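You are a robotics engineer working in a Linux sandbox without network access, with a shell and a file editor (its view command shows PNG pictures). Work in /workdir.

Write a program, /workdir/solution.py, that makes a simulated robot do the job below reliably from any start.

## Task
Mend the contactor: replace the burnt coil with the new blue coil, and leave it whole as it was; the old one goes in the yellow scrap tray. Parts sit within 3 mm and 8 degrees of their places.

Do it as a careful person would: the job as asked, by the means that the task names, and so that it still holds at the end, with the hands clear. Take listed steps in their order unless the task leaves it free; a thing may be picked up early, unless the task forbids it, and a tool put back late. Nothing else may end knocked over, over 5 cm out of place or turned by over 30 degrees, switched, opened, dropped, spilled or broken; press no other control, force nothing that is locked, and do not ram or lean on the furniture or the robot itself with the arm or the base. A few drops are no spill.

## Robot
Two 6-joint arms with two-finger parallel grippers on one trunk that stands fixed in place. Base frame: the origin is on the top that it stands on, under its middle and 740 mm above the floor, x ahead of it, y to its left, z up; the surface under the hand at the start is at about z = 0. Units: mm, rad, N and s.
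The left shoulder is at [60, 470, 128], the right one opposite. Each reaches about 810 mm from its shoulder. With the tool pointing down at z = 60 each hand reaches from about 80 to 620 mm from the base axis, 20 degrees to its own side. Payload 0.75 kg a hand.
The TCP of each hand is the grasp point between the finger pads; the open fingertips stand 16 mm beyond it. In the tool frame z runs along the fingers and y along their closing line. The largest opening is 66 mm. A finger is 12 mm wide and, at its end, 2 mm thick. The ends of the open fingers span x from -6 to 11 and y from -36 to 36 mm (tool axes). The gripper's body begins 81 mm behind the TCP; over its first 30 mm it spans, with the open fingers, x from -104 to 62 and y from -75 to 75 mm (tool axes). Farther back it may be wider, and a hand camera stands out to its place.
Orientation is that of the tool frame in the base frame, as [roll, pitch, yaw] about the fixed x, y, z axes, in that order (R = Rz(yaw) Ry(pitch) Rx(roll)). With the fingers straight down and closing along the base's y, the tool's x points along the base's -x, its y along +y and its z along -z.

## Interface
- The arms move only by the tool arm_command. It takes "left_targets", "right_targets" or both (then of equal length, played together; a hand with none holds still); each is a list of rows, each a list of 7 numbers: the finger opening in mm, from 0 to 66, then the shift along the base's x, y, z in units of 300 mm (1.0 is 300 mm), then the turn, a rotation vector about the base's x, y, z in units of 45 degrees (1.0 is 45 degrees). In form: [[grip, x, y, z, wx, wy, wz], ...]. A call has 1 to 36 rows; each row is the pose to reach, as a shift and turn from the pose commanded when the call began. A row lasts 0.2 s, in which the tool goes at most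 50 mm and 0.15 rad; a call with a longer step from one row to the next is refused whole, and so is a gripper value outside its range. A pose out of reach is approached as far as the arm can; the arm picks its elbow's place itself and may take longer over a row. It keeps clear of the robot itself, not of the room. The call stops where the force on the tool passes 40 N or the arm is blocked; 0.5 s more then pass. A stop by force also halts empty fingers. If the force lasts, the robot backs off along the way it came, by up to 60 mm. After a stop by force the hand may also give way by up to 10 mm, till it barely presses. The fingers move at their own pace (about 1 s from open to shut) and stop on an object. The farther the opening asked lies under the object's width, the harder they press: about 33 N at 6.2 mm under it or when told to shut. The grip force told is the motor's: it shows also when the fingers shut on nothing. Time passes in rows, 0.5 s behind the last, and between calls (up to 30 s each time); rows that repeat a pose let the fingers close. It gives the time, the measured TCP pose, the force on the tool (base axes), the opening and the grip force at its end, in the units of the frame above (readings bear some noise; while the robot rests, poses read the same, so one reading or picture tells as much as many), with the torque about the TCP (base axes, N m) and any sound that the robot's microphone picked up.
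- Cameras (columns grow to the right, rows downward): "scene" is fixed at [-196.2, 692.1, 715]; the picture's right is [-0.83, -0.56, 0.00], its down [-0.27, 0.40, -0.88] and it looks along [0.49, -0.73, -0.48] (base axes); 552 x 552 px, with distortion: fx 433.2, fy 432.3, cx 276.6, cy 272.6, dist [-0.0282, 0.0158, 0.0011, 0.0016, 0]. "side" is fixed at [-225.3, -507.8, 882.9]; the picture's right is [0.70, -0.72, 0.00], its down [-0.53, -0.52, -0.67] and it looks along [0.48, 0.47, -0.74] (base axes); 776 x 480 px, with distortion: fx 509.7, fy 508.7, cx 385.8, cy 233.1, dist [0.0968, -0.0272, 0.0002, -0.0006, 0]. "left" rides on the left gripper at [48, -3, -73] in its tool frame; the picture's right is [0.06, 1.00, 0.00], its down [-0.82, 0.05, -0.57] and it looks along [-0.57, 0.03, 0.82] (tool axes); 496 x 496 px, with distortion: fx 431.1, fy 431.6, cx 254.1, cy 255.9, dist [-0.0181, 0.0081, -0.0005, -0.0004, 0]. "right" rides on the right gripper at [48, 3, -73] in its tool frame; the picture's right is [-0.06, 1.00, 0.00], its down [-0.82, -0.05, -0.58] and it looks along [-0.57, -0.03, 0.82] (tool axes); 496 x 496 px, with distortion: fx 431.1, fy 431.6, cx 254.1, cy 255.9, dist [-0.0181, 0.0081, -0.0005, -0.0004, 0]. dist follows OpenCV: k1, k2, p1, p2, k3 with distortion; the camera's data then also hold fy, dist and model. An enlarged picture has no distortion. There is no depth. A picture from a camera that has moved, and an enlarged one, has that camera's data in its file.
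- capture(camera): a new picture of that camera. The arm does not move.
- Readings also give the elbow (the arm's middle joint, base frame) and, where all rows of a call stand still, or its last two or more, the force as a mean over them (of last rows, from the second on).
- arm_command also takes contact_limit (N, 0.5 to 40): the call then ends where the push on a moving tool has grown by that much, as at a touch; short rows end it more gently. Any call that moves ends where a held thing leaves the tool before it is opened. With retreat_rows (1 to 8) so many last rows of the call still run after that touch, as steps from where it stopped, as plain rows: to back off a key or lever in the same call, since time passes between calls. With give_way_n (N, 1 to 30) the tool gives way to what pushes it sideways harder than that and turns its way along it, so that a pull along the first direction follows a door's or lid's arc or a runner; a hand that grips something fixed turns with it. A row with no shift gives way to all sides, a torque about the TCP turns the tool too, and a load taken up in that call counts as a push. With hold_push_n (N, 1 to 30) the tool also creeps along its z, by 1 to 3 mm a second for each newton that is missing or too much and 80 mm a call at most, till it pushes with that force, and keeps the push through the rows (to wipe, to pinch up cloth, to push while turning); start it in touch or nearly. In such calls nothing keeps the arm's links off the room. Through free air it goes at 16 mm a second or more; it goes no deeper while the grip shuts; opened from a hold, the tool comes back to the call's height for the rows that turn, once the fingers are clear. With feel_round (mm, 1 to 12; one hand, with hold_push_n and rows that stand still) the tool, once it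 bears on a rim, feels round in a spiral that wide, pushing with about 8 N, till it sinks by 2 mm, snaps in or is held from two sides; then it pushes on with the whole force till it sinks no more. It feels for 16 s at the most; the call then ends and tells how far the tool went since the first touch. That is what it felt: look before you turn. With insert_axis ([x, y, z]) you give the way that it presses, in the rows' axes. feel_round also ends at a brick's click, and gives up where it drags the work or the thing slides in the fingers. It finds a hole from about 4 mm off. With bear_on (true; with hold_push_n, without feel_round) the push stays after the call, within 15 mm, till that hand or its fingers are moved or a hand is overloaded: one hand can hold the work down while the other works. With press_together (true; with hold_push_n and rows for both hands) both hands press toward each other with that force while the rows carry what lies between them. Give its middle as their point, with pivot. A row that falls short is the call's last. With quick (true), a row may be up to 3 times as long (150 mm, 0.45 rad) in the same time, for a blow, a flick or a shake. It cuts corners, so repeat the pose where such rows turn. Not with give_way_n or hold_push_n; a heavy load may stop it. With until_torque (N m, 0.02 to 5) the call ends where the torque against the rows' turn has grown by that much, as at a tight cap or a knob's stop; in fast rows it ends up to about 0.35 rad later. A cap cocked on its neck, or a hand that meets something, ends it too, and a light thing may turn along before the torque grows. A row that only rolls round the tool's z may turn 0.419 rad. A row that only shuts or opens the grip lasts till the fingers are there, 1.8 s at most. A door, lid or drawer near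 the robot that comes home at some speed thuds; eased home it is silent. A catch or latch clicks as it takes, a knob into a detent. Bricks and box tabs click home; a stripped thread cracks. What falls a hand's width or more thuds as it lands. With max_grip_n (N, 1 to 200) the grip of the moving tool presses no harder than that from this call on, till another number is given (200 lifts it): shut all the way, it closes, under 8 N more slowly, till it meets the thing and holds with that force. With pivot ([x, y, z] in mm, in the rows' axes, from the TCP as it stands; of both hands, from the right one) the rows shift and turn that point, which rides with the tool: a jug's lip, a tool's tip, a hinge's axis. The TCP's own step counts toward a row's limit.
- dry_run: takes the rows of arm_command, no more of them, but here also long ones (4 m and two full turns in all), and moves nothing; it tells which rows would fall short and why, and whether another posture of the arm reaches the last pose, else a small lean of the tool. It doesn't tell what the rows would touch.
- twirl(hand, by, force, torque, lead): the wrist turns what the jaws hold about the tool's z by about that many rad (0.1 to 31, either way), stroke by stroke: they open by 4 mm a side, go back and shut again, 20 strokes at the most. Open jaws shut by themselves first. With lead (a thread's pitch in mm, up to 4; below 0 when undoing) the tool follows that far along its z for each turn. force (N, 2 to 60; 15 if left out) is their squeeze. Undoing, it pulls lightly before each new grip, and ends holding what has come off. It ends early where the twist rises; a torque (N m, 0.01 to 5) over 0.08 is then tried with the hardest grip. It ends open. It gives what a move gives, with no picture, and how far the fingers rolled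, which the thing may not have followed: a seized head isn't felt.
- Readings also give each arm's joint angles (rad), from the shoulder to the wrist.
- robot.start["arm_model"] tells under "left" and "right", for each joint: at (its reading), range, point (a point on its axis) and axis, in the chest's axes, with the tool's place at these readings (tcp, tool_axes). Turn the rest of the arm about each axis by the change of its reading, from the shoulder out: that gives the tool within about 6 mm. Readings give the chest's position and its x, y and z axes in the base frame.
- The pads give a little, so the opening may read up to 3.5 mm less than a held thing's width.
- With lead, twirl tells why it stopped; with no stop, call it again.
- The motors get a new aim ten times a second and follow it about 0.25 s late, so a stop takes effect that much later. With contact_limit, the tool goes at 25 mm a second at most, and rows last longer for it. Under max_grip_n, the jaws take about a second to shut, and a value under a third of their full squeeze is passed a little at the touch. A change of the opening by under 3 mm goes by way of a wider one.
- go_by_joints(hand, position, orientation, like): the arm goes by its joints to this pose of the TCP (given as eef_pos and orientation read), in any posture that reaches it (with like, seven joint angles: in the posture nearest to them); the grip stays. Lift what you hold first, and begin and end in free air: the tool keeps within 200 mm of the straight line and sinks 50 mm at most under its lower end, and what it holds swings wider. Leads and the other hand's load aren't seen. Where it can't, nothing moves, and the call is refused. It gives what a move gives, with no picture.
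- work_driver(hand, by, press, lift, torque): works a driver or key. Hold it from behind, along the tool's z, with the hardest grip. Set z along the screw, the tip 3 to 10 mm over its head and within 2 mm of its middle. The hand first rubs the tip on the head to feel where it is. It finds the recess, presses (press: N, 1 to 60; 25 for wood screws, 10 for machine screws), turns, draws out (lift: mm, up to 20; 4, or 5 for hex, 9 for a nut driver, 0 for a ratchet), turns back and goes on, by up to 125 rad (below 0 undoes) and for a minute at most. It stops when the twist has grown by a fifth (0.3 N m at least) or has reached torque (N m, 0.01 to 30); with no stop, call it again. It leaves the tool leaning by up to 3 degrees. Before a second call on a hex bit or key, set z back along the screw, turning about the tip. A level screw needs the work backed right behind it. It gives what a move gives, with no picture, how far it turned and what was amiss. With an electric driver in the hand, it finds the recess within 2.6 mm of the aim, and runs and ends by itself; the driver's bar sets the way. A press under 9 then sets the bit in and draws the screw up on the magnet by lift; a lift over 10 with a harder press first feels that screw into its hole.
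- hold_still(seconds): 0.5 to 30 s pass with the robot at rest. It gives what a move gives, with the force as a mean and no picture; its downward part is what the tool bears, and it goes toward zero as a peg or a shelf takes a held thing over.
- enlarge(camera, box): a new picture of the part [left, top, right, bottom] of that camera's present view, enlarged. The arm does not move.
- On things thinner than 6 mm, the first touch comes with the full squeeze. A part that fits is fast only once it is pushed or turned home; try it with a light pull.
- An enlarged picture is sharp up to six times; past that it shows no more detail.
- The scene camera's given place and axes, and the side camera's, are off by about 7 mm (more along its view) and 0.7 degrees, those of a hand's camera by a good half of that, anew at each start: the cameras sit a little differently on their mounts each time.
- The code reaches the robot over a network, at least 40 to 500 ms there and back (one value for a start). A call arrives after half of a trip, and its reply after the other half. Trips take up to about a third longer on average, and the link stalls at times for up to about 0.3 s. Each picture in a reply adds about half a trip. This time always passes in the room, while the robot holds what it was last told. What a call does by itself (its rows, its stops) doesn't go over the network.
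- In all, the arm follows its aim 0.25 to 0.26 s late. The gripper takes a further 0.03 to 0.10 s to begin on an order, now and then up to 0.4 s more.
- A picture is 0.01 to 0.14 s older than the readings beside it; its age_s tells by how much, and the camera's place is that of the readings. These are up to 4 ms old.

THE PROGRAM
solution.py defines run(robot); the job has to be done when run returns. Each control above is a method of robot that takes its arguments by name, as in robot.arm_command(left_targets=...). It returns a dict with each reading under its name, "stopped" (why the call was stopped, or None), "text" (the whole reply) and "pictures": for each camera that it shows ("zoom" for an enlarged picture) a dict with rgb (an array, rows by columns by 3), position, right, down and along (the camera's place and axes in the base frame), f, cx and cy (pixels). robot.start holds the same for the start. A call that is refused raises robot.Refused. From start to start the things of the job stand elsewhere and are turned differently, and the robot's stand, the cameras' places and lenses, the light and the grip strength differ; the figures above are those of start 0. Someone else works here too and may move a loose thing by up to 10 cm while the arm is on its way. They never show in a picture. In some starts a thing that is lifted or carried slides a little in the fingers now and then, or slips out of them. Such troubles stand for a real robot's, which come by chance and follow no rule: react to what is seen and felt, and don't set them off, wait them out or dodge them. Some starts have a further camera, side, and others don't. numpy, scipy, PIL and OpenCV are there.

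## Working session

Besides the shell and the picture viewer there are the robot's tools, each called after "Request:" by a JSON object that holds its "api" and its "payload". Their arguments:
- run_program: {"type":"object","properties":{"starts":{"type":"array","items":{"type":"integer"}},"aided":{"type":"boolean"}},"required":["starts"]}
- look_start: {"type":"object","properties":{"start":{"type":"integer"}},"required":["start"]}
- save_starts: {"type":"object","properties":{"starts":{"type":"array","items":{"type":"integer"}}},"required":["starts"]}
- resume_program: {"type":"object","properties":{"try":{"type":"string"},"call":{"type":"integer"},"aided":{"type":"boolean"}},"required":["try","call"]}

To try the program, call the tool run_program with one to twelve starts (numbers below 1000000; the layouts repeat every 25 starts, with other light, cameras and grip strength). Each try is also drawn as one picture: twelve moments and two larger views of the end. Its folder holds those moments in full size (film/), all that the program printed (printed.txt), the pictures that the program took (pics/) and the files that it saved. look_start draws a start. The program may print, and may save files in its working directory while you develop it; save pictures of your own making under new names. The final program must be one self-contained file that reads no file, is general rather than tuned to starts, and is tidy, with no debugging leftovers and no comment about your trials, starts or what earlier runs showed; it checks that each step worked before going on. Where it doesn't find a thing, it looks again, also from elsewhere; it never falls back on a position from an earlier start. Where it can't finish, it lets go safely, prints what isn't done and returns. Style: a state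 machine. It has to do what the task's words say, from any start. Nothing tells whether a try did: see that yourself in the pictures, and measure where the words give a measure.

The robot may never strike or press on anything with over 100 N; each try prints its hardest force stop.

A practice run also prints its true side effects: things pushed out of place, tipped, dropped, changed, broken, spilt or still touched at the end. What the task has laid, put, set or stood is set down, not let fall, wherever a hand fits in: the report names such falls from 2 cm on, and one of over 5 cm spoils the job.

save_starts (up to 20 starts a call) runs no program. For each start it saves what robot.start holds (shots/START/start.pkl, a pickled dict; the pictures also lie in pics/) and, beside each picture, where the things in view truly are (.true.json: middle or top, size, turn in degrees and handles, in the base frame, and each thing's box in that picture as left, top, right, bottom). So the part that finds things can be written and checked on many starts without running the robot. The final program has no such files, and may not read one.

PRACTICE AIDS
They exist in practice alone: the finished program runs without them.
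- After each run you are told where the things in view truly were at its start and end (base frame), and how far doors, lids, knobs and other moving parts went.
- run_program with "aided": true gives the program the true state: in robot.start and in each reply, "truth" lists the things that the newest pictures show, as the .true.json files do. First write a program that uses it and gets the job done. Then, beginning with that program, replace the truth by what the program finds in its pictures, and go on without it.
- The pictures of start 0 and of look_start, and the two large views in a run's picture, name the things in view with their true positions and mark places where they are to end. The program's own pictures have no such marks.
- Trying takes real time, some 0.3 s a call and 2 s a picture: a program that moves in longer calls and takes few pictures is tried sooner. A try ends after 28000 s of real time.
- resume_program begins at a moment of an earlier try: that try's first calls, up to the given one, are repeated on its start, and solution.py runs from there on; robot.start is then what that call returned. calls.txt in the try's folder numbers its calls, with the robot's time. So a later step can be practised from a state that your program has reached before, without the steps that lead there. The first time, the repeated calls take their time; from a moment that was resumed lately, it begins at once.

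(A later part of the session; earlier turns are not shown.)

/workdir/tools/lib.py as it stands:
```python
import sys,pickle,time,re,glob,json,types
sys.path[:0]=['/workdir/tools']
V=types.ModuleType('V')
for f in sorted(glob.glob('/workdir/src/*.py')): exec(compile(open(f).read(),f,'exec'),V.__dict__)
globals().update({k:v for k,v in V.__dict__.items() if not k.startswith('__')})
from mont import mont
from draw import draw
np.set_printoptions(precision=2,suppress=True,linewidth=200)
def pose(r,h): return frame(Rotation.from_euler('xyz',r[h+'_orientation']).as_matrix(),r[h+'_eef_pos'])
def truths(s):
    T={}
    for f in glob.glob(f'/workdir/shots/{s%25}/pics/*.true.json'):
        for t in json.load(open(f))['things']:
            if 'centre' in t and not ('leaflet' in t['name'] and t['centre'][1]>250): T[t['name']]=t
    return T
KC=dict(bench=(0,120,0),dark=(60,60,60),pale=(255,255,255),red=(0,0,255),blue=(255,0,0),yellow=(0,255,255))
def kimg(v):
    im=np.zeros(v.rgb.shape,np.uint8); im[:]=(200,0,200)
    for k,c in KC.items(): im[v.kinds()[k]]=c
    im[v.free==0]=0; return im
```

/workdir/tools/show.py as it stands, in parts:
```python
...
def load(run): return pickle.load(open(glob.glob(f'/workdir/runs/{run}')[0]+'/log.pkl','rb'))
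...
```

```bash
cd /workdir; sed -n 86,110p runs/014_start41/trace.txt | cut -c1-170; echo; sed -n 133,165p runs/014_start43/trace.txt | cut -c1-170; echo; sed -n 243,262p runs/014_start45/trace.txt | cut -c1-170;  sed -n 368,402p runs/014_start45/trace.txt | cut -c1-170; cd tools; python ins.py 014
```

```text
  77.4 DROP armature (211.0 26.4 87.1 y-91.3 t1.3)
  77.4 !! Setback('the armature slipped out of the fingers')
  77.4 == RECOVER armature
  80.8  r #53 cmd n2 g66 (210.9 28.6 107.7 y-91.6 t1.4) o66.0 F [-1.1 -5.  -0.7]   right joints allow a turn about the tool's z of: [3.316, -2.618]
  82.4  r #54 cmd n4 g66 (211.4 30.1 139.8 y-91.7 t1.3) o66.0 F [-1.7 -4.  -1.7]   right joints allow a turn about the tool's z of: [3.316, -2.618]
  83.8  r #55 cmd n3 g66 (210.6 -19.8 135.0 y-91.4 t0.9) o66.0 F [2.6 6.9 0. ]   right joints allow a turn about the tool's z of: [3.316, -2.618]
  84.7  r #56 cmd n1 g66 (210.5 -16.8 140.5 y-92.0 t0.2) o66.0 F [ 0.3  1.3 -1.8]   right joints allow a turn about the tool's z of: [3.316, -2.618]
  84.7       TRUE red armature [178.0, 21.0, 12.0] -157.0 180
  84.7    v19 housing 1.00/34 (253.5 -126.0 0.2 y-90.5 t0.1) d 0.6 0.1 m0
  84.7    v19 armature 0.46/282 (184.4 11.9 -2.1 y22.5 t3.7) d 5.8 8.4 m3
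  88.5  r #58 cmd n4 g66 (209.4 -45.3 213.9 y-92.5 t0.2) o66.0 F [ 0.   1.2 -2.2]   right joints allow a turn about the tool's z of: [3.316, -2.618]
  88.5    v20 housing 0.95/169 (253.5 -125.6 -0.0 y-90.4 t0.0) d 0.8 0.0 m0
  88.5    v20 armature 0.45/282 (184.2 11.1 0.6 y22.5 t3.0) d 4.9 8.1 m3
  88.5    v20 armature 0.26/39 (249.9 -118.2 60.0 y-88.9 t4.3) d 8.5 4.6 m3
  88.5    v20 armature 0.28/40 (251.2 -118.7 64.8 y-89.0 t4.6) d 7.7 4.8 m3
  88.5    v20 armature 0.18/47 (251.7 -119.3 69.9 y-89.7 t4.3) d 7.0 4.4 m2
  88.5    v20 armature 0.37/23 (252.0 -128.6 74.6 y-89.0 t1.2) d 2.7 1.9 m0
  88.5    v20 armature 0.23/24 (250.9 -126.9 79.6 y-88.3 t1.2) d 2.3 2.5 m0
  94.1  r #61 cmd n3 g66 (164.5 -58.6 216.2 y-92.4 t0.7) o66.0 F [1.3 5.9 1.3]   right joints allow a turn about the tool's z of: [3.142, -2.793]
  94.1    v22 housing 0.93/222 (253.1 -126.5 -0.1 y-90.5 t0.0) d 0.4 0.0 m0
  94.1    v22 armature 0.52/294 (183.0 13.4 -2.7 y22.8 t0.4) d 6.5 7.2 m3
  94.1    v22 armature 0.34/47 (247.9 -132.1 57.2 y-86.9 t2.5) d 8.4 4.3 m3
  94.1    v22 armature 0.31/61 (259.4 -124.7 68.5 y-94.0 t5.2) d 7.4 6.2 m3
  94.1    v22 armature 0.26/74 (253.3 -126.4 69.9 y-90.4 t0.5) d 0.4 0.6 m0
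  94.1    v22 armature 0.37/50 (260.2 -126.4 78.5 y-95.5 t5.1) d 8.0 7.1 m4

 121.0 DROP arc cover (349.7 -90.1 99.0 y-89.8 t1.4)
 121.0 !! Setback('the arc cover slipped out of the fingers')
 121.0 == RECOVER arc cover
 123.5  r #86 cmd n2 g66 (350.0 -86.8 122.4 y-89.9 t1.7) o66.0 F [-1.9 -3.9 -0.3]   right joints allow a turn about the tool's z of: [3.665, -2.269]
 124.9  r #87 cmd n4 g66 (352.3 -84.2 148.8 y-89.2 t1.8) o66.0 F [-1.  -0.7 -2.2]   right joints allow a turn about the tool's z of: [3.665, -2.269]
 126.2  r #88 cmd n3 g66 (351.1 -135.2 150.0 y-89.8 t0.4) o66.0 F [4.2 4.6 1.1]   right joints allow a turn about the tool's z of: [3.665, -2.269]
 126.2       TRUE grey arc cover [372.0, -59.0, 12.0] -52.0 180
 126.2    v25 housing 0.95/235 (241.2 -64.1 0.1 y-89.6 t0.0) d 0.4 0.0 m0
 126.2    v25 cover 0.89/385 (361.8 -51.3 -8.7 y129.7 t2.2) d 9.6 2.2 m4
 126.2    v25 cover 0.36/18 (240.8 -64.4 78.2 y-89.4 t0.2) d 0.4 0.3 m0
 126.2    v25 cover 0.15/48 (246.7 -64.8 79.2 y-92.7 t5.6) d 6.7 6.4 m3
 126.2    v25 cover 0.26/28 (243.1 -64.8 86.4 y-91.3 t2.0) d 2.5 2.7 m0
 126.2 == AIM arc cover
 126.2 == FIND arc cover
 131.5  r #90 cmd n7 g66 (379.7 -75.7 89.5 y-50.2 t0.8) o66.0 F [-4.7 -5.4 -1.7]   right joints allow a turn about the tool's z of: [4.363, -1.571]
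 131.5    v26 housing 0.86/137 (241.0 -64.2 0.4 y-89.6 t0.1) d 0.5 0.1 m0
 131.5    v26 cover 0.47/342 (365.7 -54.2 -1.0 y-51.1 t0.0) d 5.0 0.8 m2
 131.5    v26 cover 0.45/342 (363.7 -55.9 -0.9 y129.0 t0.1) d 3.7 1.0 m2
 135.1  r #92 cmd n3 g66 (392.3 -84.4 140.8 y-49.4 t0.8) o66.0 F [ 0.   0.2 -2.2]   right joints allow a turn about the tool's z of: [4.363, -1.571]
 135.9  r #93 cmd n1 g66 (392.9 -86.1 150.3 y-49.7 t0.3) o66.0 F [6.2 5.9 1.4]   right joints allow a turn about the tool's z of: [4.363, -1.571]
 135.9    v27 housing 0.86/226 (240.8 -64.3 0.2 y-89.5 t0.1) d 0.4 0.1 m0
 135.9    v27 cover 0.47/342 (364.6 -55.8 -0.7 y128.9 t0.1) d 4.0 1.2 m1
 135.9    v27 cover 0.37/276 (334.0 216.5 -0.0 y-0.1 t0.0) d 1.4 0.1 m0
 139.8  r #95 cmd n4 g66 (413.3 -112.4 231.3 y-48.8 t1.7) o66.0 F [-5.4 -6.1 -4.3]   right joints allow a turn about the tool's z of: [4.538, -1.396]
 140.8  r #96 cmd n2 g66 (414.2 -110.2 213.1 y-49.9 t0.5) o66.0 F [1.1 1.4 2.3]   right joints allow a turn about the tool's z of: [4.538, -1.571]
 140.8    v28 housing 0.86/275 (240.6 -63.9 0.1 y-89.5 t0.1) d 0.7 0.1 m0
 140.8    v28 cover 0.60/342 (364.8 -55.0 -1.5 y128.9 t0.1) d 3.7 1.1 m3
 140.8    v28 cover 0.23/385 (310.0 259.7 0.7 y92.4 t0.0) d 10.1 2.4 m4
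 144.8  r #99 cmd n2 g66 (419.3 -117.2 210.7 y-50.0 t1.0) o66.0 F [5.8 7.2 2.9]   right joints allow a turn about the tool's z of: [4.538, -1.396]
 145.6  r #100 cmd n1 g66 (419.0 -117.6 215.0 y-49.7 t0.4) o66.0 F [ 2.5  2.  -1.5]   right joints allow a turn about the tool's z of: [4.538, -1.396]
 145.6    v30 housing 0.85/274 (241.2 -64.2 -0.0 y-89.5 t0.0) d 0.2 0.0 m0
 145.6    v30 cover 0.63/342 (365.0 -55.1 -1.2 y129.0 t0.1) d 3.9 1.0 m3
 145.6    v30 cover 0.28/385 (311.0 256.7 0.8 y92.5 t0.1) d 9.9 2.5 m4

 234.7 DROP burnt coil (291.1 -317.3 58.2 y-126.9 t0.4)
 234.7 !! Setback('the burnt coil slipped out of the fingers')
 234.7 == RECOVER burnt coil
 238.7  r #143 cmd n2 g66 (293.2 -314.2 87.7 y-126.8 t0.3) o65.6 F [ 3.8  1.7 -0.4]   right joints allow a turn about the tool's z of: [3.316, -2.618]
 240.4  r #144 cmd n4 g66 (294.7 -315.8 118.4 y-127.3 t0.3) o65.6 F [ 0.5  1.  -2.2]   right joints allow a turn about the tool's z of: [3.316, -2.618]
 242.0  r #145 cmd n4 g66 (257.6 -361.2 153.6 y-127.2 t0.7) o65.6 F [2.5 2.  0.4]   right joints allow a turn about the tool's z of: [3.316, -2.618]
 242.0       TRUE burnt coil [233.0, -223.0, 15.0] -117.0 176
 242.0    v43 housing 0.91/126 (246.6 -122.8 -0.3 y-90.0 t0.1) d 1.0 0.1 m0
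 242.0    v43 burnt 0.42/181 (356.3 -172.3 7.7 y-1.1 t8.5) d 12.6 8.6 m8
 242.0    v43 burnt 0.49/181 (351.9 -168.0 12.2 y89.1 t2.3) d 17.2 2.5 m12
 242.0    v43 burnt 0.31/181 (305.7 -269.6 0.9 y21.8 t1.9) d 1.2 2.6 m0
 242.0    v43 burnt 0.35/181 (309.2 -271.0 0.9 y112.7 t0.6) d 4.4 2.7 m1
 242.0    v43 burnt 0.23/31 (247.4 -123.2 19.3 y-89.5 t0.4) d 0.9 0.7 m0
 242.0    v43 burnt 0.26/5 (251.9 -122.8 25.9 y-91.5 t2.2) d 4.5 2.6 m1
 242.0    v43 burnt 0.59/4 (250.9 -122.6 41.0 y-89.1 t1.6) d 3.5 1.9 m1
 247.6  r #147 cmd n4 g66 (241.1 -383.2 219.7 y-127.5 t0.2) o65.6 F [ 0.6  0.6 -1.7]   right joints allow a turn about the tool's z of: [3.491, -2.618]
 247.6    v44 housing 0.88/245 (247.7 -123.0 -0.8 y-90.1 t0.1) d 0.9 0.1 m1
 247.6    v44 burnt 1.00/13 (255.5 -42.2 -0.0 y170.3 t0.3) d 2.1 0.4 m0
 247.6    v44 burnt 0.50/43 (247.7 -124.7 17.8 y-90.7 t3.0) d 3.0 3.1 m1
 247.6    v44 burnt 0.52/65 (247.8 -120.6 27.5 y-89.8 t1.1) d 3.2 1.2 m0
 308.4    v55 burnt 0.63/160 (231.5 -224.7 -0.0 y63.0 t0.0) d 14.3 3.0 m8
 308.4    v55 burnt 0.38/163 (232.8 -228.2 -0.0 y152.2 t0.0) d 12.2 2.2 m6
 308.4    v55 burnt 0.40/181 (214.2 130.2 -0.1 y83.4 t0.0) d 2.4 3.4 m1
 308.4    v55 burnt 0.49/163 (214.9 141.4 0.4 y174.5 t0.0) d 8.9 4.5 m4
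 315.0  r #174 cmd n10 g66 (355.2 -506.4 222.1 y-177.4 t1.2) o65.6 F [-3.6 -0.4 -1.2]   right joints allow a turn about the tool's z of: [3.142, -2.793]
 315.0    v57 burnt 0.33/181 (479.2 -461.9 0.4 y-2.4 t0.1) d 7.4 2.4 m2
 315.0    v57 burnt 0.35/181 (480.9 -462.4 0.4 y88.1 t0.1) d 8.8 1.9 m3
 321.3  r #177 cmd n14 g66 (210.2 -376.7 223.5 y-88.0 t0.7) o65.6 F [2.  0.7 0.9]   right joints allow a turn about the tool's z of: [4.014, -1.92]
 322.3  r #178 cmd n1 g66 (202.8 -375.6 221.5 y-87.1 t0.1) o65.6 F [2.  1.4 0.9]   right joints allow a turn about the tool's z of: [4.014, -1.92]
 322.3    v59 housing 0.93/578 (248.8 -122.2 -0.3 y-90.2 t0.1) d 1.3 0.1 m1
 322.3    v59 burnt 0.31/181 (226.4 -241.5 0.0 y151.1 t0.0) d 1.7 1.1 m0
 322.3    v59 burnt 0.56/181 (230.1 -226.8 0.1 y-116.5 t0.1) d 16.5 3.5 m11
 322.3    v59 burnt 0.91/181 (110.5 -82.7 0.6 y60.4 t0.1) d 25.7 0.4 m27
 322.3    v59 burnt 0.37/181 (111.9 -86.9 0.6 y150.3 t0.1) d 21.4 0.3 m19
 322.3    v59 burnt 0.27/181 (1.0 19.6 0.1 y68.7 t0.0) d 1.6 1.3 m0
 322.3    v59 burnt 0.32/181 (2.5 16.7 -0.2 y161.9 t0.0) d 3.3 1.9 m1
 328.3  r #180 cmd n11 g66 (103.7 -109.9 85.2 y-119.1 t1.3) o65.6 F [-0.6 -3.7 -0.5]   right joints allow a turn about the tool's z of: [2.618, -3.491]
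 329.3  r #181 cmd n1 g66 (97.9 -102.4 93.6 y-119.8 t0.2) o65.6 F [-0.3  0.7 -1.6]   right joints allow a turn about the tool's z of: [2.618, -3.491]
 329.3    v60 housing 0.94/29 (247.1 -123.3 -0.6 y-90.2 t0.1) d 1.0 0.1 m1
 329.3    v60 burnt 0.99/160 (109.9 -81.4 0.0 y-119.6 t0.1) d 1.5 0.1 m0
 329.3 == GRASP burnt coil
 331.8  r #183 cmd n4 g66 (108.6 -79.2 55.3 y-119.5 t0.4) o65.6 F [-0.1 -3.4  0.5]   right joints allow a turn about the tool's z of: [2.618, -3.316]
 332.9  r #184 cmd n1 g66 (111.9 -78.3 55.3 y-119.7 t0.4) o65.6 F [-0.4 -3.2 -0.1]   right joints allow a turn about the tool's z of: [2.618, -3.316]
 332.9    v61 housing 0.89/8 (247.4 -122.8 -0.2 y-90.2 t0.0) d 0.4 0.0 m0
 332.9    v61 burnt 0.96/160 (109.8 -81.1 0.4 y-119.7 t0.0) d 0.5 0.1 m0
 335.8  r #186 cmd n6 g66 (112.1 -79.6 30.4 y-120.0 t0.5) o65.6 F [-0.2  0.6  1.7] cont=20  right joints allow a turn about the tool's z of: [2.618, -3.316]
 336.9  r #187 cmd n1 g66 (112.2 -78.0 28.6 y-119.7 t0.2) o65.6 F [-0.1  0.2  1. ]   right joints allow a turn about the tool's z of: [2.618, -3.316]
 336.9    v62 housing 0.83/4 (247.7 -122.6 0.1 y-90.1 t0.0) d 0.1 0.0 m0
 336.9    v62 burnt 0.92/160 (110.4 -80.9 0.3 y-119.9 t0.0) d 0.7 0.2 m0
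 339.8  r #189 cmd n2 g0 (111.7 -78.3 28.1 y-119.6 t0.2) o43.7 F [-0.3  1.1  5.1]   right joints allow a turn about the tool's z of: [2.618, -3.316]
 339.8 == LIFT burnt coil
 341.7  r #190 cmd n5 g0 (111.9 -77.7 46.9 y-119.6 t0.8) o43.7 F [ 0.   0.  -3.9]   right joints allow a turn about the tool's z of: [2.618, -3.316]
 341.7       TRUE new blue coil [113.0, -78.0, 32.0] 61.0 1
 341.7    v63 burnt 0.85/142 (110.6 -80.5 18.3 y-119.8 t0.5) d 0.6 0.4 m0
 341.7 == SCRAP burnt coil
014_start38
  new: 2s
  new: -21s
  new: [1.5 -2.0 61] [-0.1 0.8 59] [-0.8 -0.4 51] P5[-0.8 0.2 21] 21s
  ret: [0.6 0.2 60] [-0.6 -0.7 50] P5[0.5 0.5 46] 16s
  arm: [-2.2 -0.7 80] [-0.9 -1.1 82] [-0.3 0.2 82] [0.9 2.8 76] P3[-0.2 -1.7 71] P5[0.6 0.7 61] 28s
  cov: 21s
014_start40
  new: 3s
  new: [-0.2 -0.2 59] [-0.6 0.9 51] P5[0.2 0.7 20] 19s
  ret: -13s
  ret: 2s
  ret: [-1.0 -1.7 65] [0.8 -1.0 62] [0.2 -1.3 61] [-0.6 1.3 60] [0.3 0.4 61] [0.4 0.9 54] P3[0.3 -0.3 50] P5[0.4 0.2 46 t2] 25s
  arm: [0.1 -0.9 82] [-0.7 -0.9 71] P5[-0.3 -0.3 61] 19s
  cov: 23s
014_start41
014_start43
014_start44
  new: [-0.6 0.9 60] [-0.2 0.7 60] [-0.1 0.7 50] P5[-0.1 0.4 21] 30s
  ret: [0.1 -0.2 60] [-0.5 0.1 50] P5[-0.4 0.2 46] 22s
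  arm: [-0.6 -1.5 83] [-0.6 -1.7 79] [0.3 0.5 79] [0.7 0.9 74] P3[0.4 -0.3 64] P5[0.4 -0.2 61] 35s
  cov: 25s
014_start45
  new: [-0.8 1.5 61] [-1.5 0.1 59] [-0.7 -1.0 60] [0.4 -0.5 60] [0.8 1.6 53] P3[0.2 1.2 49] P5[0.2 0.9 28] P10[0.5 1.3 20] 39s
  ret: [0.4 0.9 60] [0.1 -0.2 50] P5[0.4 0.3 45] 21s
  arm: [1.3 0.3 81] [-1.1 0.7 77] [0.8 -0.1 80] [-0.5 -1.2 73] P3[0.5 1.2 67] P5[0.5 1.1 61] 33s
  cov: 24s
```

```bash
cd /workdir/tools; python show.py 3 1.2 014_start41 19 22 014_start43 25 26 014_start45 43 59; python - <<'E'
import cv2; print(cv2.imread('/workdir/view/a.png').shape)
E
```

```text
(1190, 1785, 3)
```

View /workdir/view/a.png

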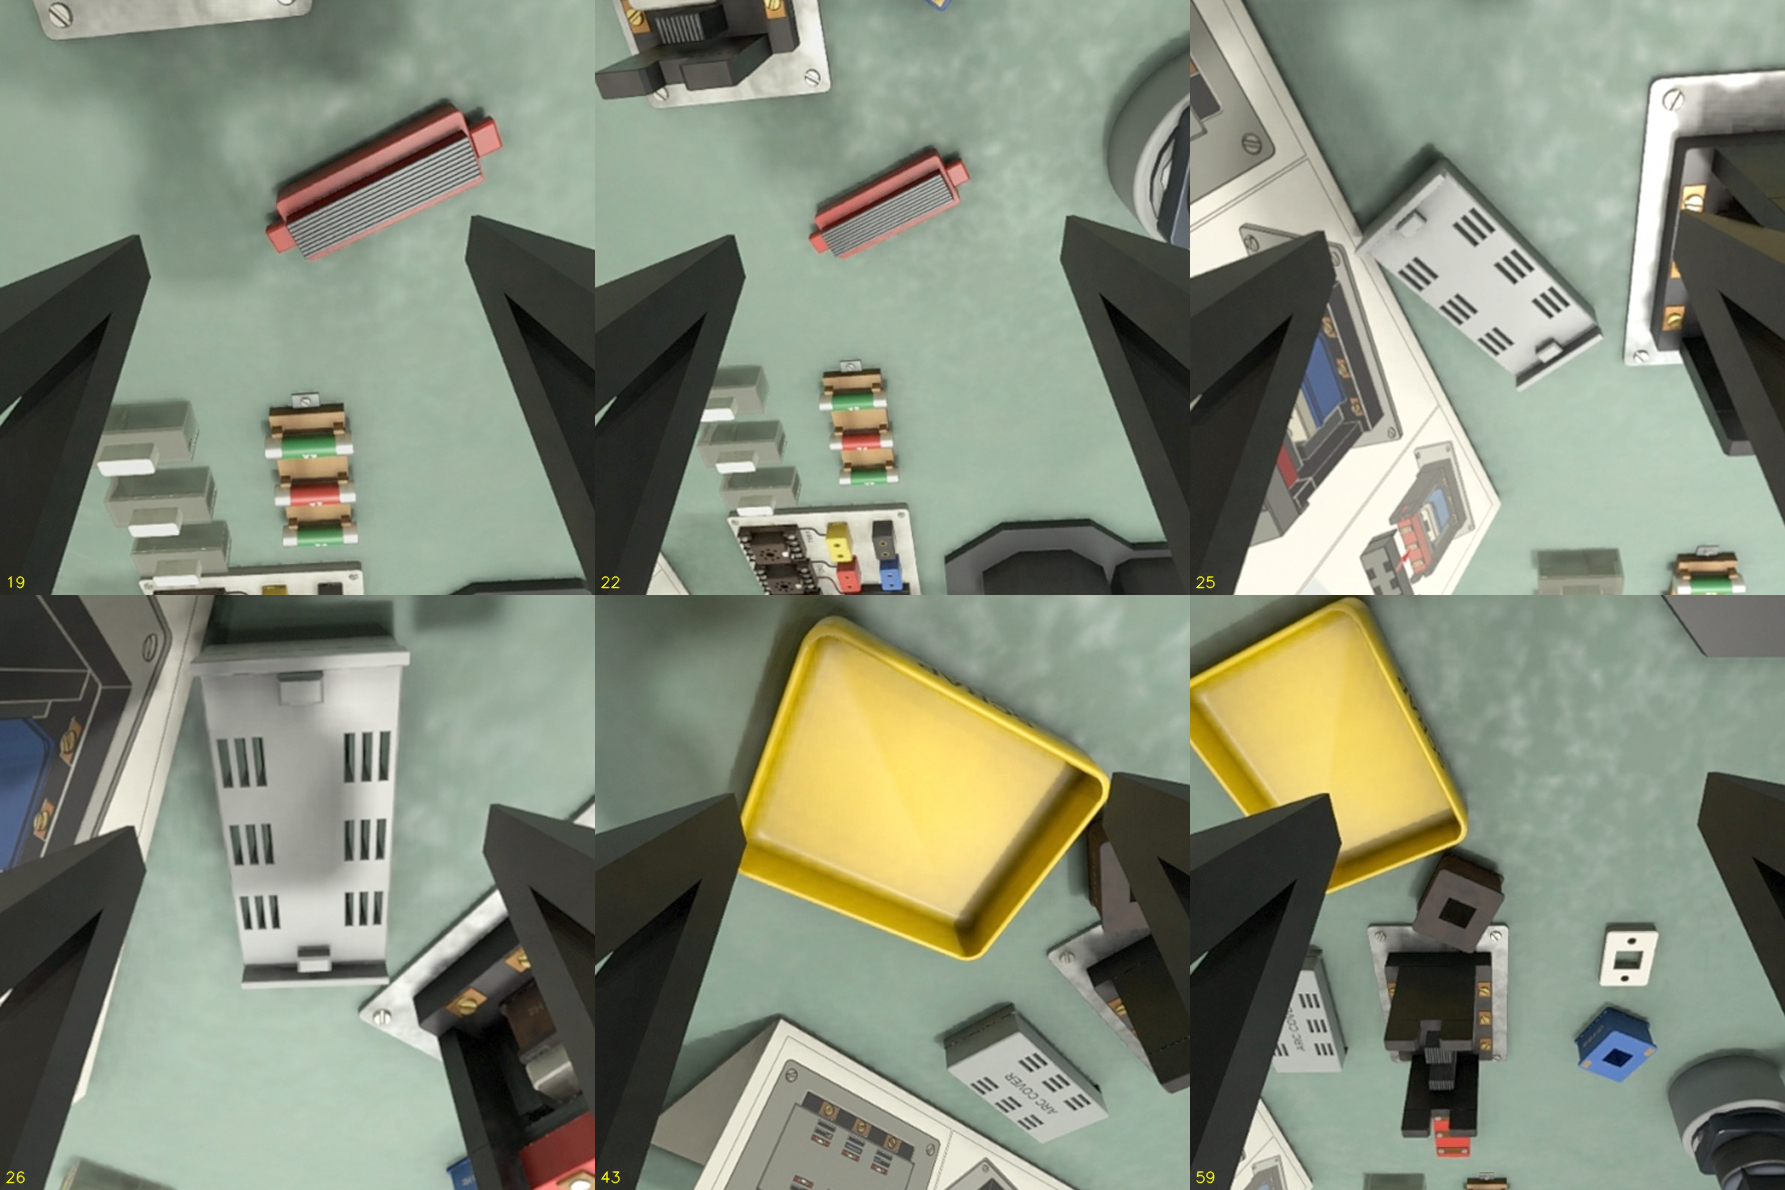

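```bash
cd /workdir; rm -rf src_v2; cp -r src src_v2; python - <<'E'
import pickle
s=pickle.load(open('shots/0/start.pkl','rb'))
m=s['arm_model']['right']
for k in m: print(k, m[k])
E
sed -n '/DROP\|slipped/,+30p' runs/013_start29/trace.txt | head -48 | cut -c1-150
```

```text
at [0.00262, -0.33894, 0.0, 1.60658, -0.00244, 1.88443, 0.00227]
range [[-3.05433, 3.05433], [-1.81514, 1.22173], [0.0, 0.0], [0.03491, 3.10669], [-3.05433, 3.05433], [-1.8326, 2.19911], [-3.05433, 3.05433]]
point [[60.0, -470.0, -48.0], [60.0, -470.0, 0.0], [60.0, -470.0, 0.0], [16.4, -470.1, 302.8], [207.3, -469.6, 362.5], [302.7, -469.4, 392.3], [301.6, -469.6, 287.6]]
axis [[0.0, 0.0, 1.0], [-0.0026, 1.0, 0.0], [0.0, 0.0, 0.0], [-0.0026, 1.0, 0.0], [0.9544, 0.0025, 0.2985], [-0.0019, 1.0, -0.0023], [-0.0106, -0.0023, -0.9999]]
slides [False, False, False, False, False, False, False]
tcp [300.7, -469.8, 192.6]
tool_axes [[-1.0, 0.0012, 0.0098], [0.0012, 1.0, -0.0023], [-0.0098, -0.0023, -0.9999]]
 215.5 !! Setback('the retainer slipped out of the fingers')
 215.5 == RECOVER retainer
 217.3  r #167 set_fi n2 g66 (260.0 -62.1 122.5 y-89.1 t1.3) o65.5 F [-0.6 -2.9 -1.1]   
 218.8  r #168 follow n4 g66 (259.4 -61.4 150.7 y-88.7 t0.8) o65.5 F [-1.   0.8 -2.9]   
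 220.1  r #169 follow n3 g66 (261.6 -115.6 150.9 y-89.1 t0.6) o65.5 F [3.8 4.7 1.4]   
 220.1       TRUE white coil retainer [356.0, -69.0, 29.0] -138.0 180
 220.1    v50 housing 0.92/531 (256.2 -65.3 1.0 y-89.2 t0.1) d 1.1 0.1 m1
 220.1    v50 retainer 0.69/162 (316.5 244.4 6.7 y2.4 t0.9) d 8.0 2.6 m3
 220.1    v50 retainer 0.32/131 (256.2 -64.2 42.4 y-88.4 t4.9) d 4.0 5.0 m1
 220.1    v50 retainer 0.59/130 (260.0 -68.2 45.5 y-91.3 t16.4) d 7.1 16.5 m10
 220.1    v50 retainer 0.39/126 (257.6 -73.6 49.9 y-92.1 t8.2) d 10.0 8.7 m6
 223.4  r #171 follow n4 g66 (262.7 -147.1 217.8 y-88.6 t0.4) o65.5 F [ 0.  -0.5 -2.8]   
 223.4    v51 housing 0.91/567 (255.4 -64.9 0.4 y-89.2 t0.1) d 1.3 0.1 m2
 223.4    v51 retainer 0.68/162 (330.4 247.1 6.0 y93.7 t3.3) d 8.8 7.1 m4
 223.4    v51 retainer 0.57/120 (372.3 -9.9 1.5 y1.5 t3.4) d 2.8 3.7 m1
 223.4    v51 retainer 0.63/111 (253.4 -68.7 42.4 y-88.1 t5.2) d 5.4 5.3 m2
 223.4    v51 retainer 0.58/126 (260.2 -70.0 44.9 y-89.7 t6.0) d 8.4 6.0 m4
 223.4    v51 retainer 0.43/126 (256.6 -73.1 50.4 y-90.9 t7.8) d 9.3 8.0 m5
 229.6  r #174 follow n14 g66 (320.4 -400.3 235.5 y-179.4 t4.2) o65.5 F [3.4 1.8 2.4]   
 230.6  r #175 follow n2 g66 (309.4 -399.9 231.3 y179.4 t0.5) o65.5 F [2.9 1.5 0.8]   
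 232.5  l #176 follow n6 g66 (289.5 304.6 204.4 y149.6 t1.3) o66.0 F [-2.4  1.5 -2. ]   
 233.3  l #177 follow n1 g66 (294.9 301.1 212.7 y149.6 t0.6) o66.0 F [ 0.4 -0.4 -1.6]   
 233.3    v53 retainer 0.61/162 (354.0 329.2 -10.0 y2.8 t6.0) d 62.6 9.5 m17
 233.3    v53 retainer 0.53/162 (361.5 264.5 -23.9 y-179.7 t2.9) d 64.7 10.7 m14
 233.3    v53 retainer 0.52/140 (332.5 326.9 4.4 y2.5 t2.2) d 7.6 7.8 m1
 237.0  l #179 follow n3 g66 (294.1 243.2 210.9 y149.7 t0.4) o66.0 F [-2.5  2.8 -2.4]   
 237.0    v54 retainer 0.64/162 (356.2 264.2 -14.7 y2.5 t3.7) d 63.7 8.4 m16
 237.0    v54 retainer 0.48/140 (345.9 262.6 6.9 y2.4 t1.4) d 15.3 7.7 m2
 237.0    v54 retainer 0.55/162 (333.6 268.0 -0.9 y1.6 t4.8) d 62.1 9.8 m14
 241.3  l #182 follow n3 g66 (314.5 297.5 213.7 y149.8 t0.4) o66.0 F [ 4.3 -2.5  1.5]   
 241.3    v56 retainer 0.57/162 (335.5 204.5 -6.7 y178.2 t3.6) d 16.0 9.0 m2
```

View /workdir/start0/pics/000_scene.png

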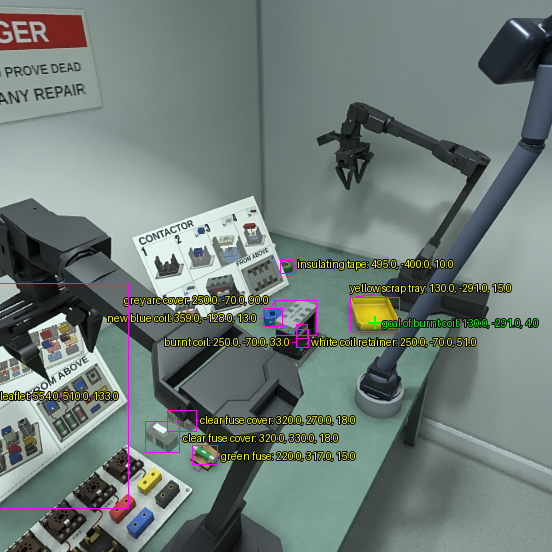

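View /workdir/start0/pics/000_side.png

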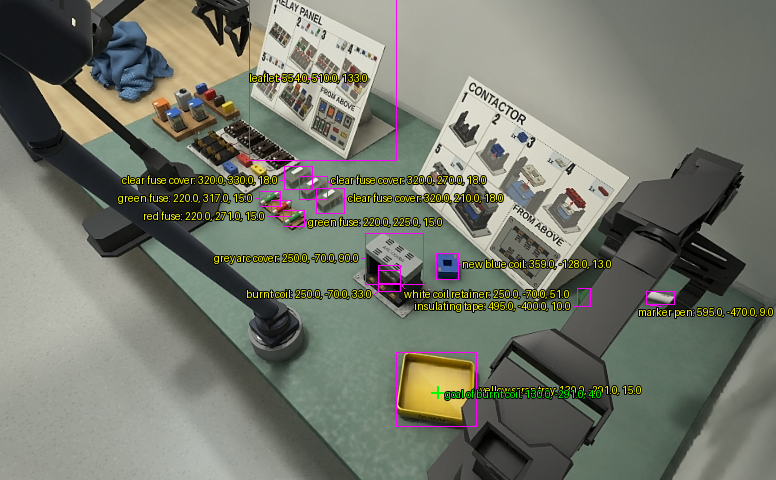

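```bash
cd /workdir; for f in $(grep -l "slipped" runs/0{0,1}*/trace.txt | grep -v 014_); do echo $f; grep -n -m1 -B4 "slipped" $f | cut -c1-230; grep -m1 -A12 "slipped" $f | grep TRUE | head -2; done; cd tools; python show.py 2 1.6 013_start29 50 51
```

```text
runs/010_start12/trace.txt
245- 258.1       TRUE burnt coil [218.0, -188.0, 201.0] -1.0 2
246- 258.1    v60 burnt 0.90/144 (217.7 -192.2 187.1 y-1.4 t2.5) d 0.0 0.1 m0
247- 258.1    v60 housing 0.85/76 (251.3 -23.9 0.2 y-90.4 t0.1) d 0.5 0.1 m0
248- 260.7  r #156 follow n5 g0 (217.2 -240.8 226.6 y-0.9 t0.2) o0.3 F [-1.2 -1.2 -2.1]  stopped in row 5 (right hand): the held thing left the tool; the commanded pose is now the measured one heard: thud
249: 260.7 !! Setback('the burnt coil slipped out of the fingers')
 265.4       TRUE burnt coil [234.0, -241.0, 17.0] 5.0 0
 265.4       TRUE yellow scrap tray [208.0, -220.0, 15.0] -88.0 0
runs/010_start2/trace.txt
368- 337.2       TRUE burnt coil [229.0, -277.0, 194.0] -8.0 0
369- 337.2    v79 burnt 0.91/143 (218.7 -273.6 179.7 y-7.5 t1.0) d 0.0 0.1 m0
370- 337.2    v79 housing 0.95/46 (239.6 -66.6 0.1 y-89.8 t0.1) d 0.7 0.1 m0
371- 340.4  r #227 follow n6 g0 (125.2 -255.3 218.7 y22.7 t0.6) o0.0 F [ 0.2 -0.3 -0.9]  stopped in row 6 (right hand): the held thing left the tool; the commanded pose is now the measured one heard: thud
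372: 340.4 !! Setback('the burnt coil slipped out of the fingers')
 344.9       TRUE burnt coil [216.0, -291.0, 17.0] 10.0 0
 344.9       TRUE yellow scrap tray [198.0, -289.0, 15.0] -68.0 0
runs/010_start7/trace.txt
43-  58.4    v11 cover 0.84/246 (247.4 -22.0 87.5 y-89.9 t0.7) d 1.6 0.2 m1
44-  58.4 == PARK arc cover
45-  66.3  r #29 follow n2 g0 (248.1 -18.9 124.9 y-90.0 t0.7) o54.5 F [-0.3  1.7 -2.6]   
46-  67.5  r #30 follow n12 g0 (248.0 -20.1 129.9 y-90.5 t0.4) o0.0 F [-2.4 -4.6 -0.9]  stopped in row 2 (right hand): the held thing left the tool; the commanded pose is now the measured one 
47:  67.5 !! Setback('the arc cover slipped out of the fingers')
  75.0       TRUE grey arc cover [250.0, -20.0, 91.0] -90.0 0
runs/010_start9/trace.txt
437- 390.6 !! Setback('cannot find the scrap tray')
438- 390.6 == RECOVER burnt coil
439- 390.6 == PARK burnt coil
440- 397.9  r #264 follow n15 g0 (332.8 -124.8 146.8 y-89.8 t3.5) o0.0 F [-0.5  0.  -0.7]  stopped in row 15 (right hand): the held thing left the tool; the commanded pose is now the measured one heard: thud
441: 397.9 !! Setback('the burnt coil slipped out of the fingers')
 402.4       TRUE burnt coil [324.0, -99.0, 25.0] -27.0 90
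runs/012_start7/trace.txt
51-  67.5       TRUE new blue coil [223.0, 129.0, 34.0] -9.0 1
52-  67.5    v12 new 0.84/137 (216.0 128.2 20.5 y171.6 t1.2) d 1.2 0.6 m0
53-  67.5 == PARK new coil
54-  71.7  l #33 follow n6 g0 (216.5 124.5 112.2 y-8.7 t0.8) o0.0 F [ 0.6 -1.   2. ]  stopped in row 6 (left hand): the held thing left the tool; the commanded pose is now the measured one 
55:  71.7 !! Setback('the new coil slipped out of the fingers')
  83.0       TRUE new blue coil [219.0, 116.0, 13.0] 11.0 0
runs/013_start29/trace.txt
259- 210.6    v49 housing 1.00/5 (256.5 -65.7 0.1 y-89.2 t0.0) d 0.3 0.0 m0
260- 210.6 == FIT retainer
261- 213.1  r #165 follow n6 g0 (140.0 -55.1 105.9 y-88.6 t0.4) o34.8 F [-0.2  0.9 -2.2]   
262- 215.5  r #166 follow n7 g0 (259.9 -61.3 122.4 y-89.1 t1.5) o0.0 F [-0.9 -0.4 -0.1]  stopped in row 7 (right hand): the held thing left the tool; the commanded pose is now the measured one 
263: 215.5 !! Setback('the retainer slipped out of the fingers')
 220.1       TRUE white coil retainer [356.0, -69.0, 29.0] -138.0 180
```

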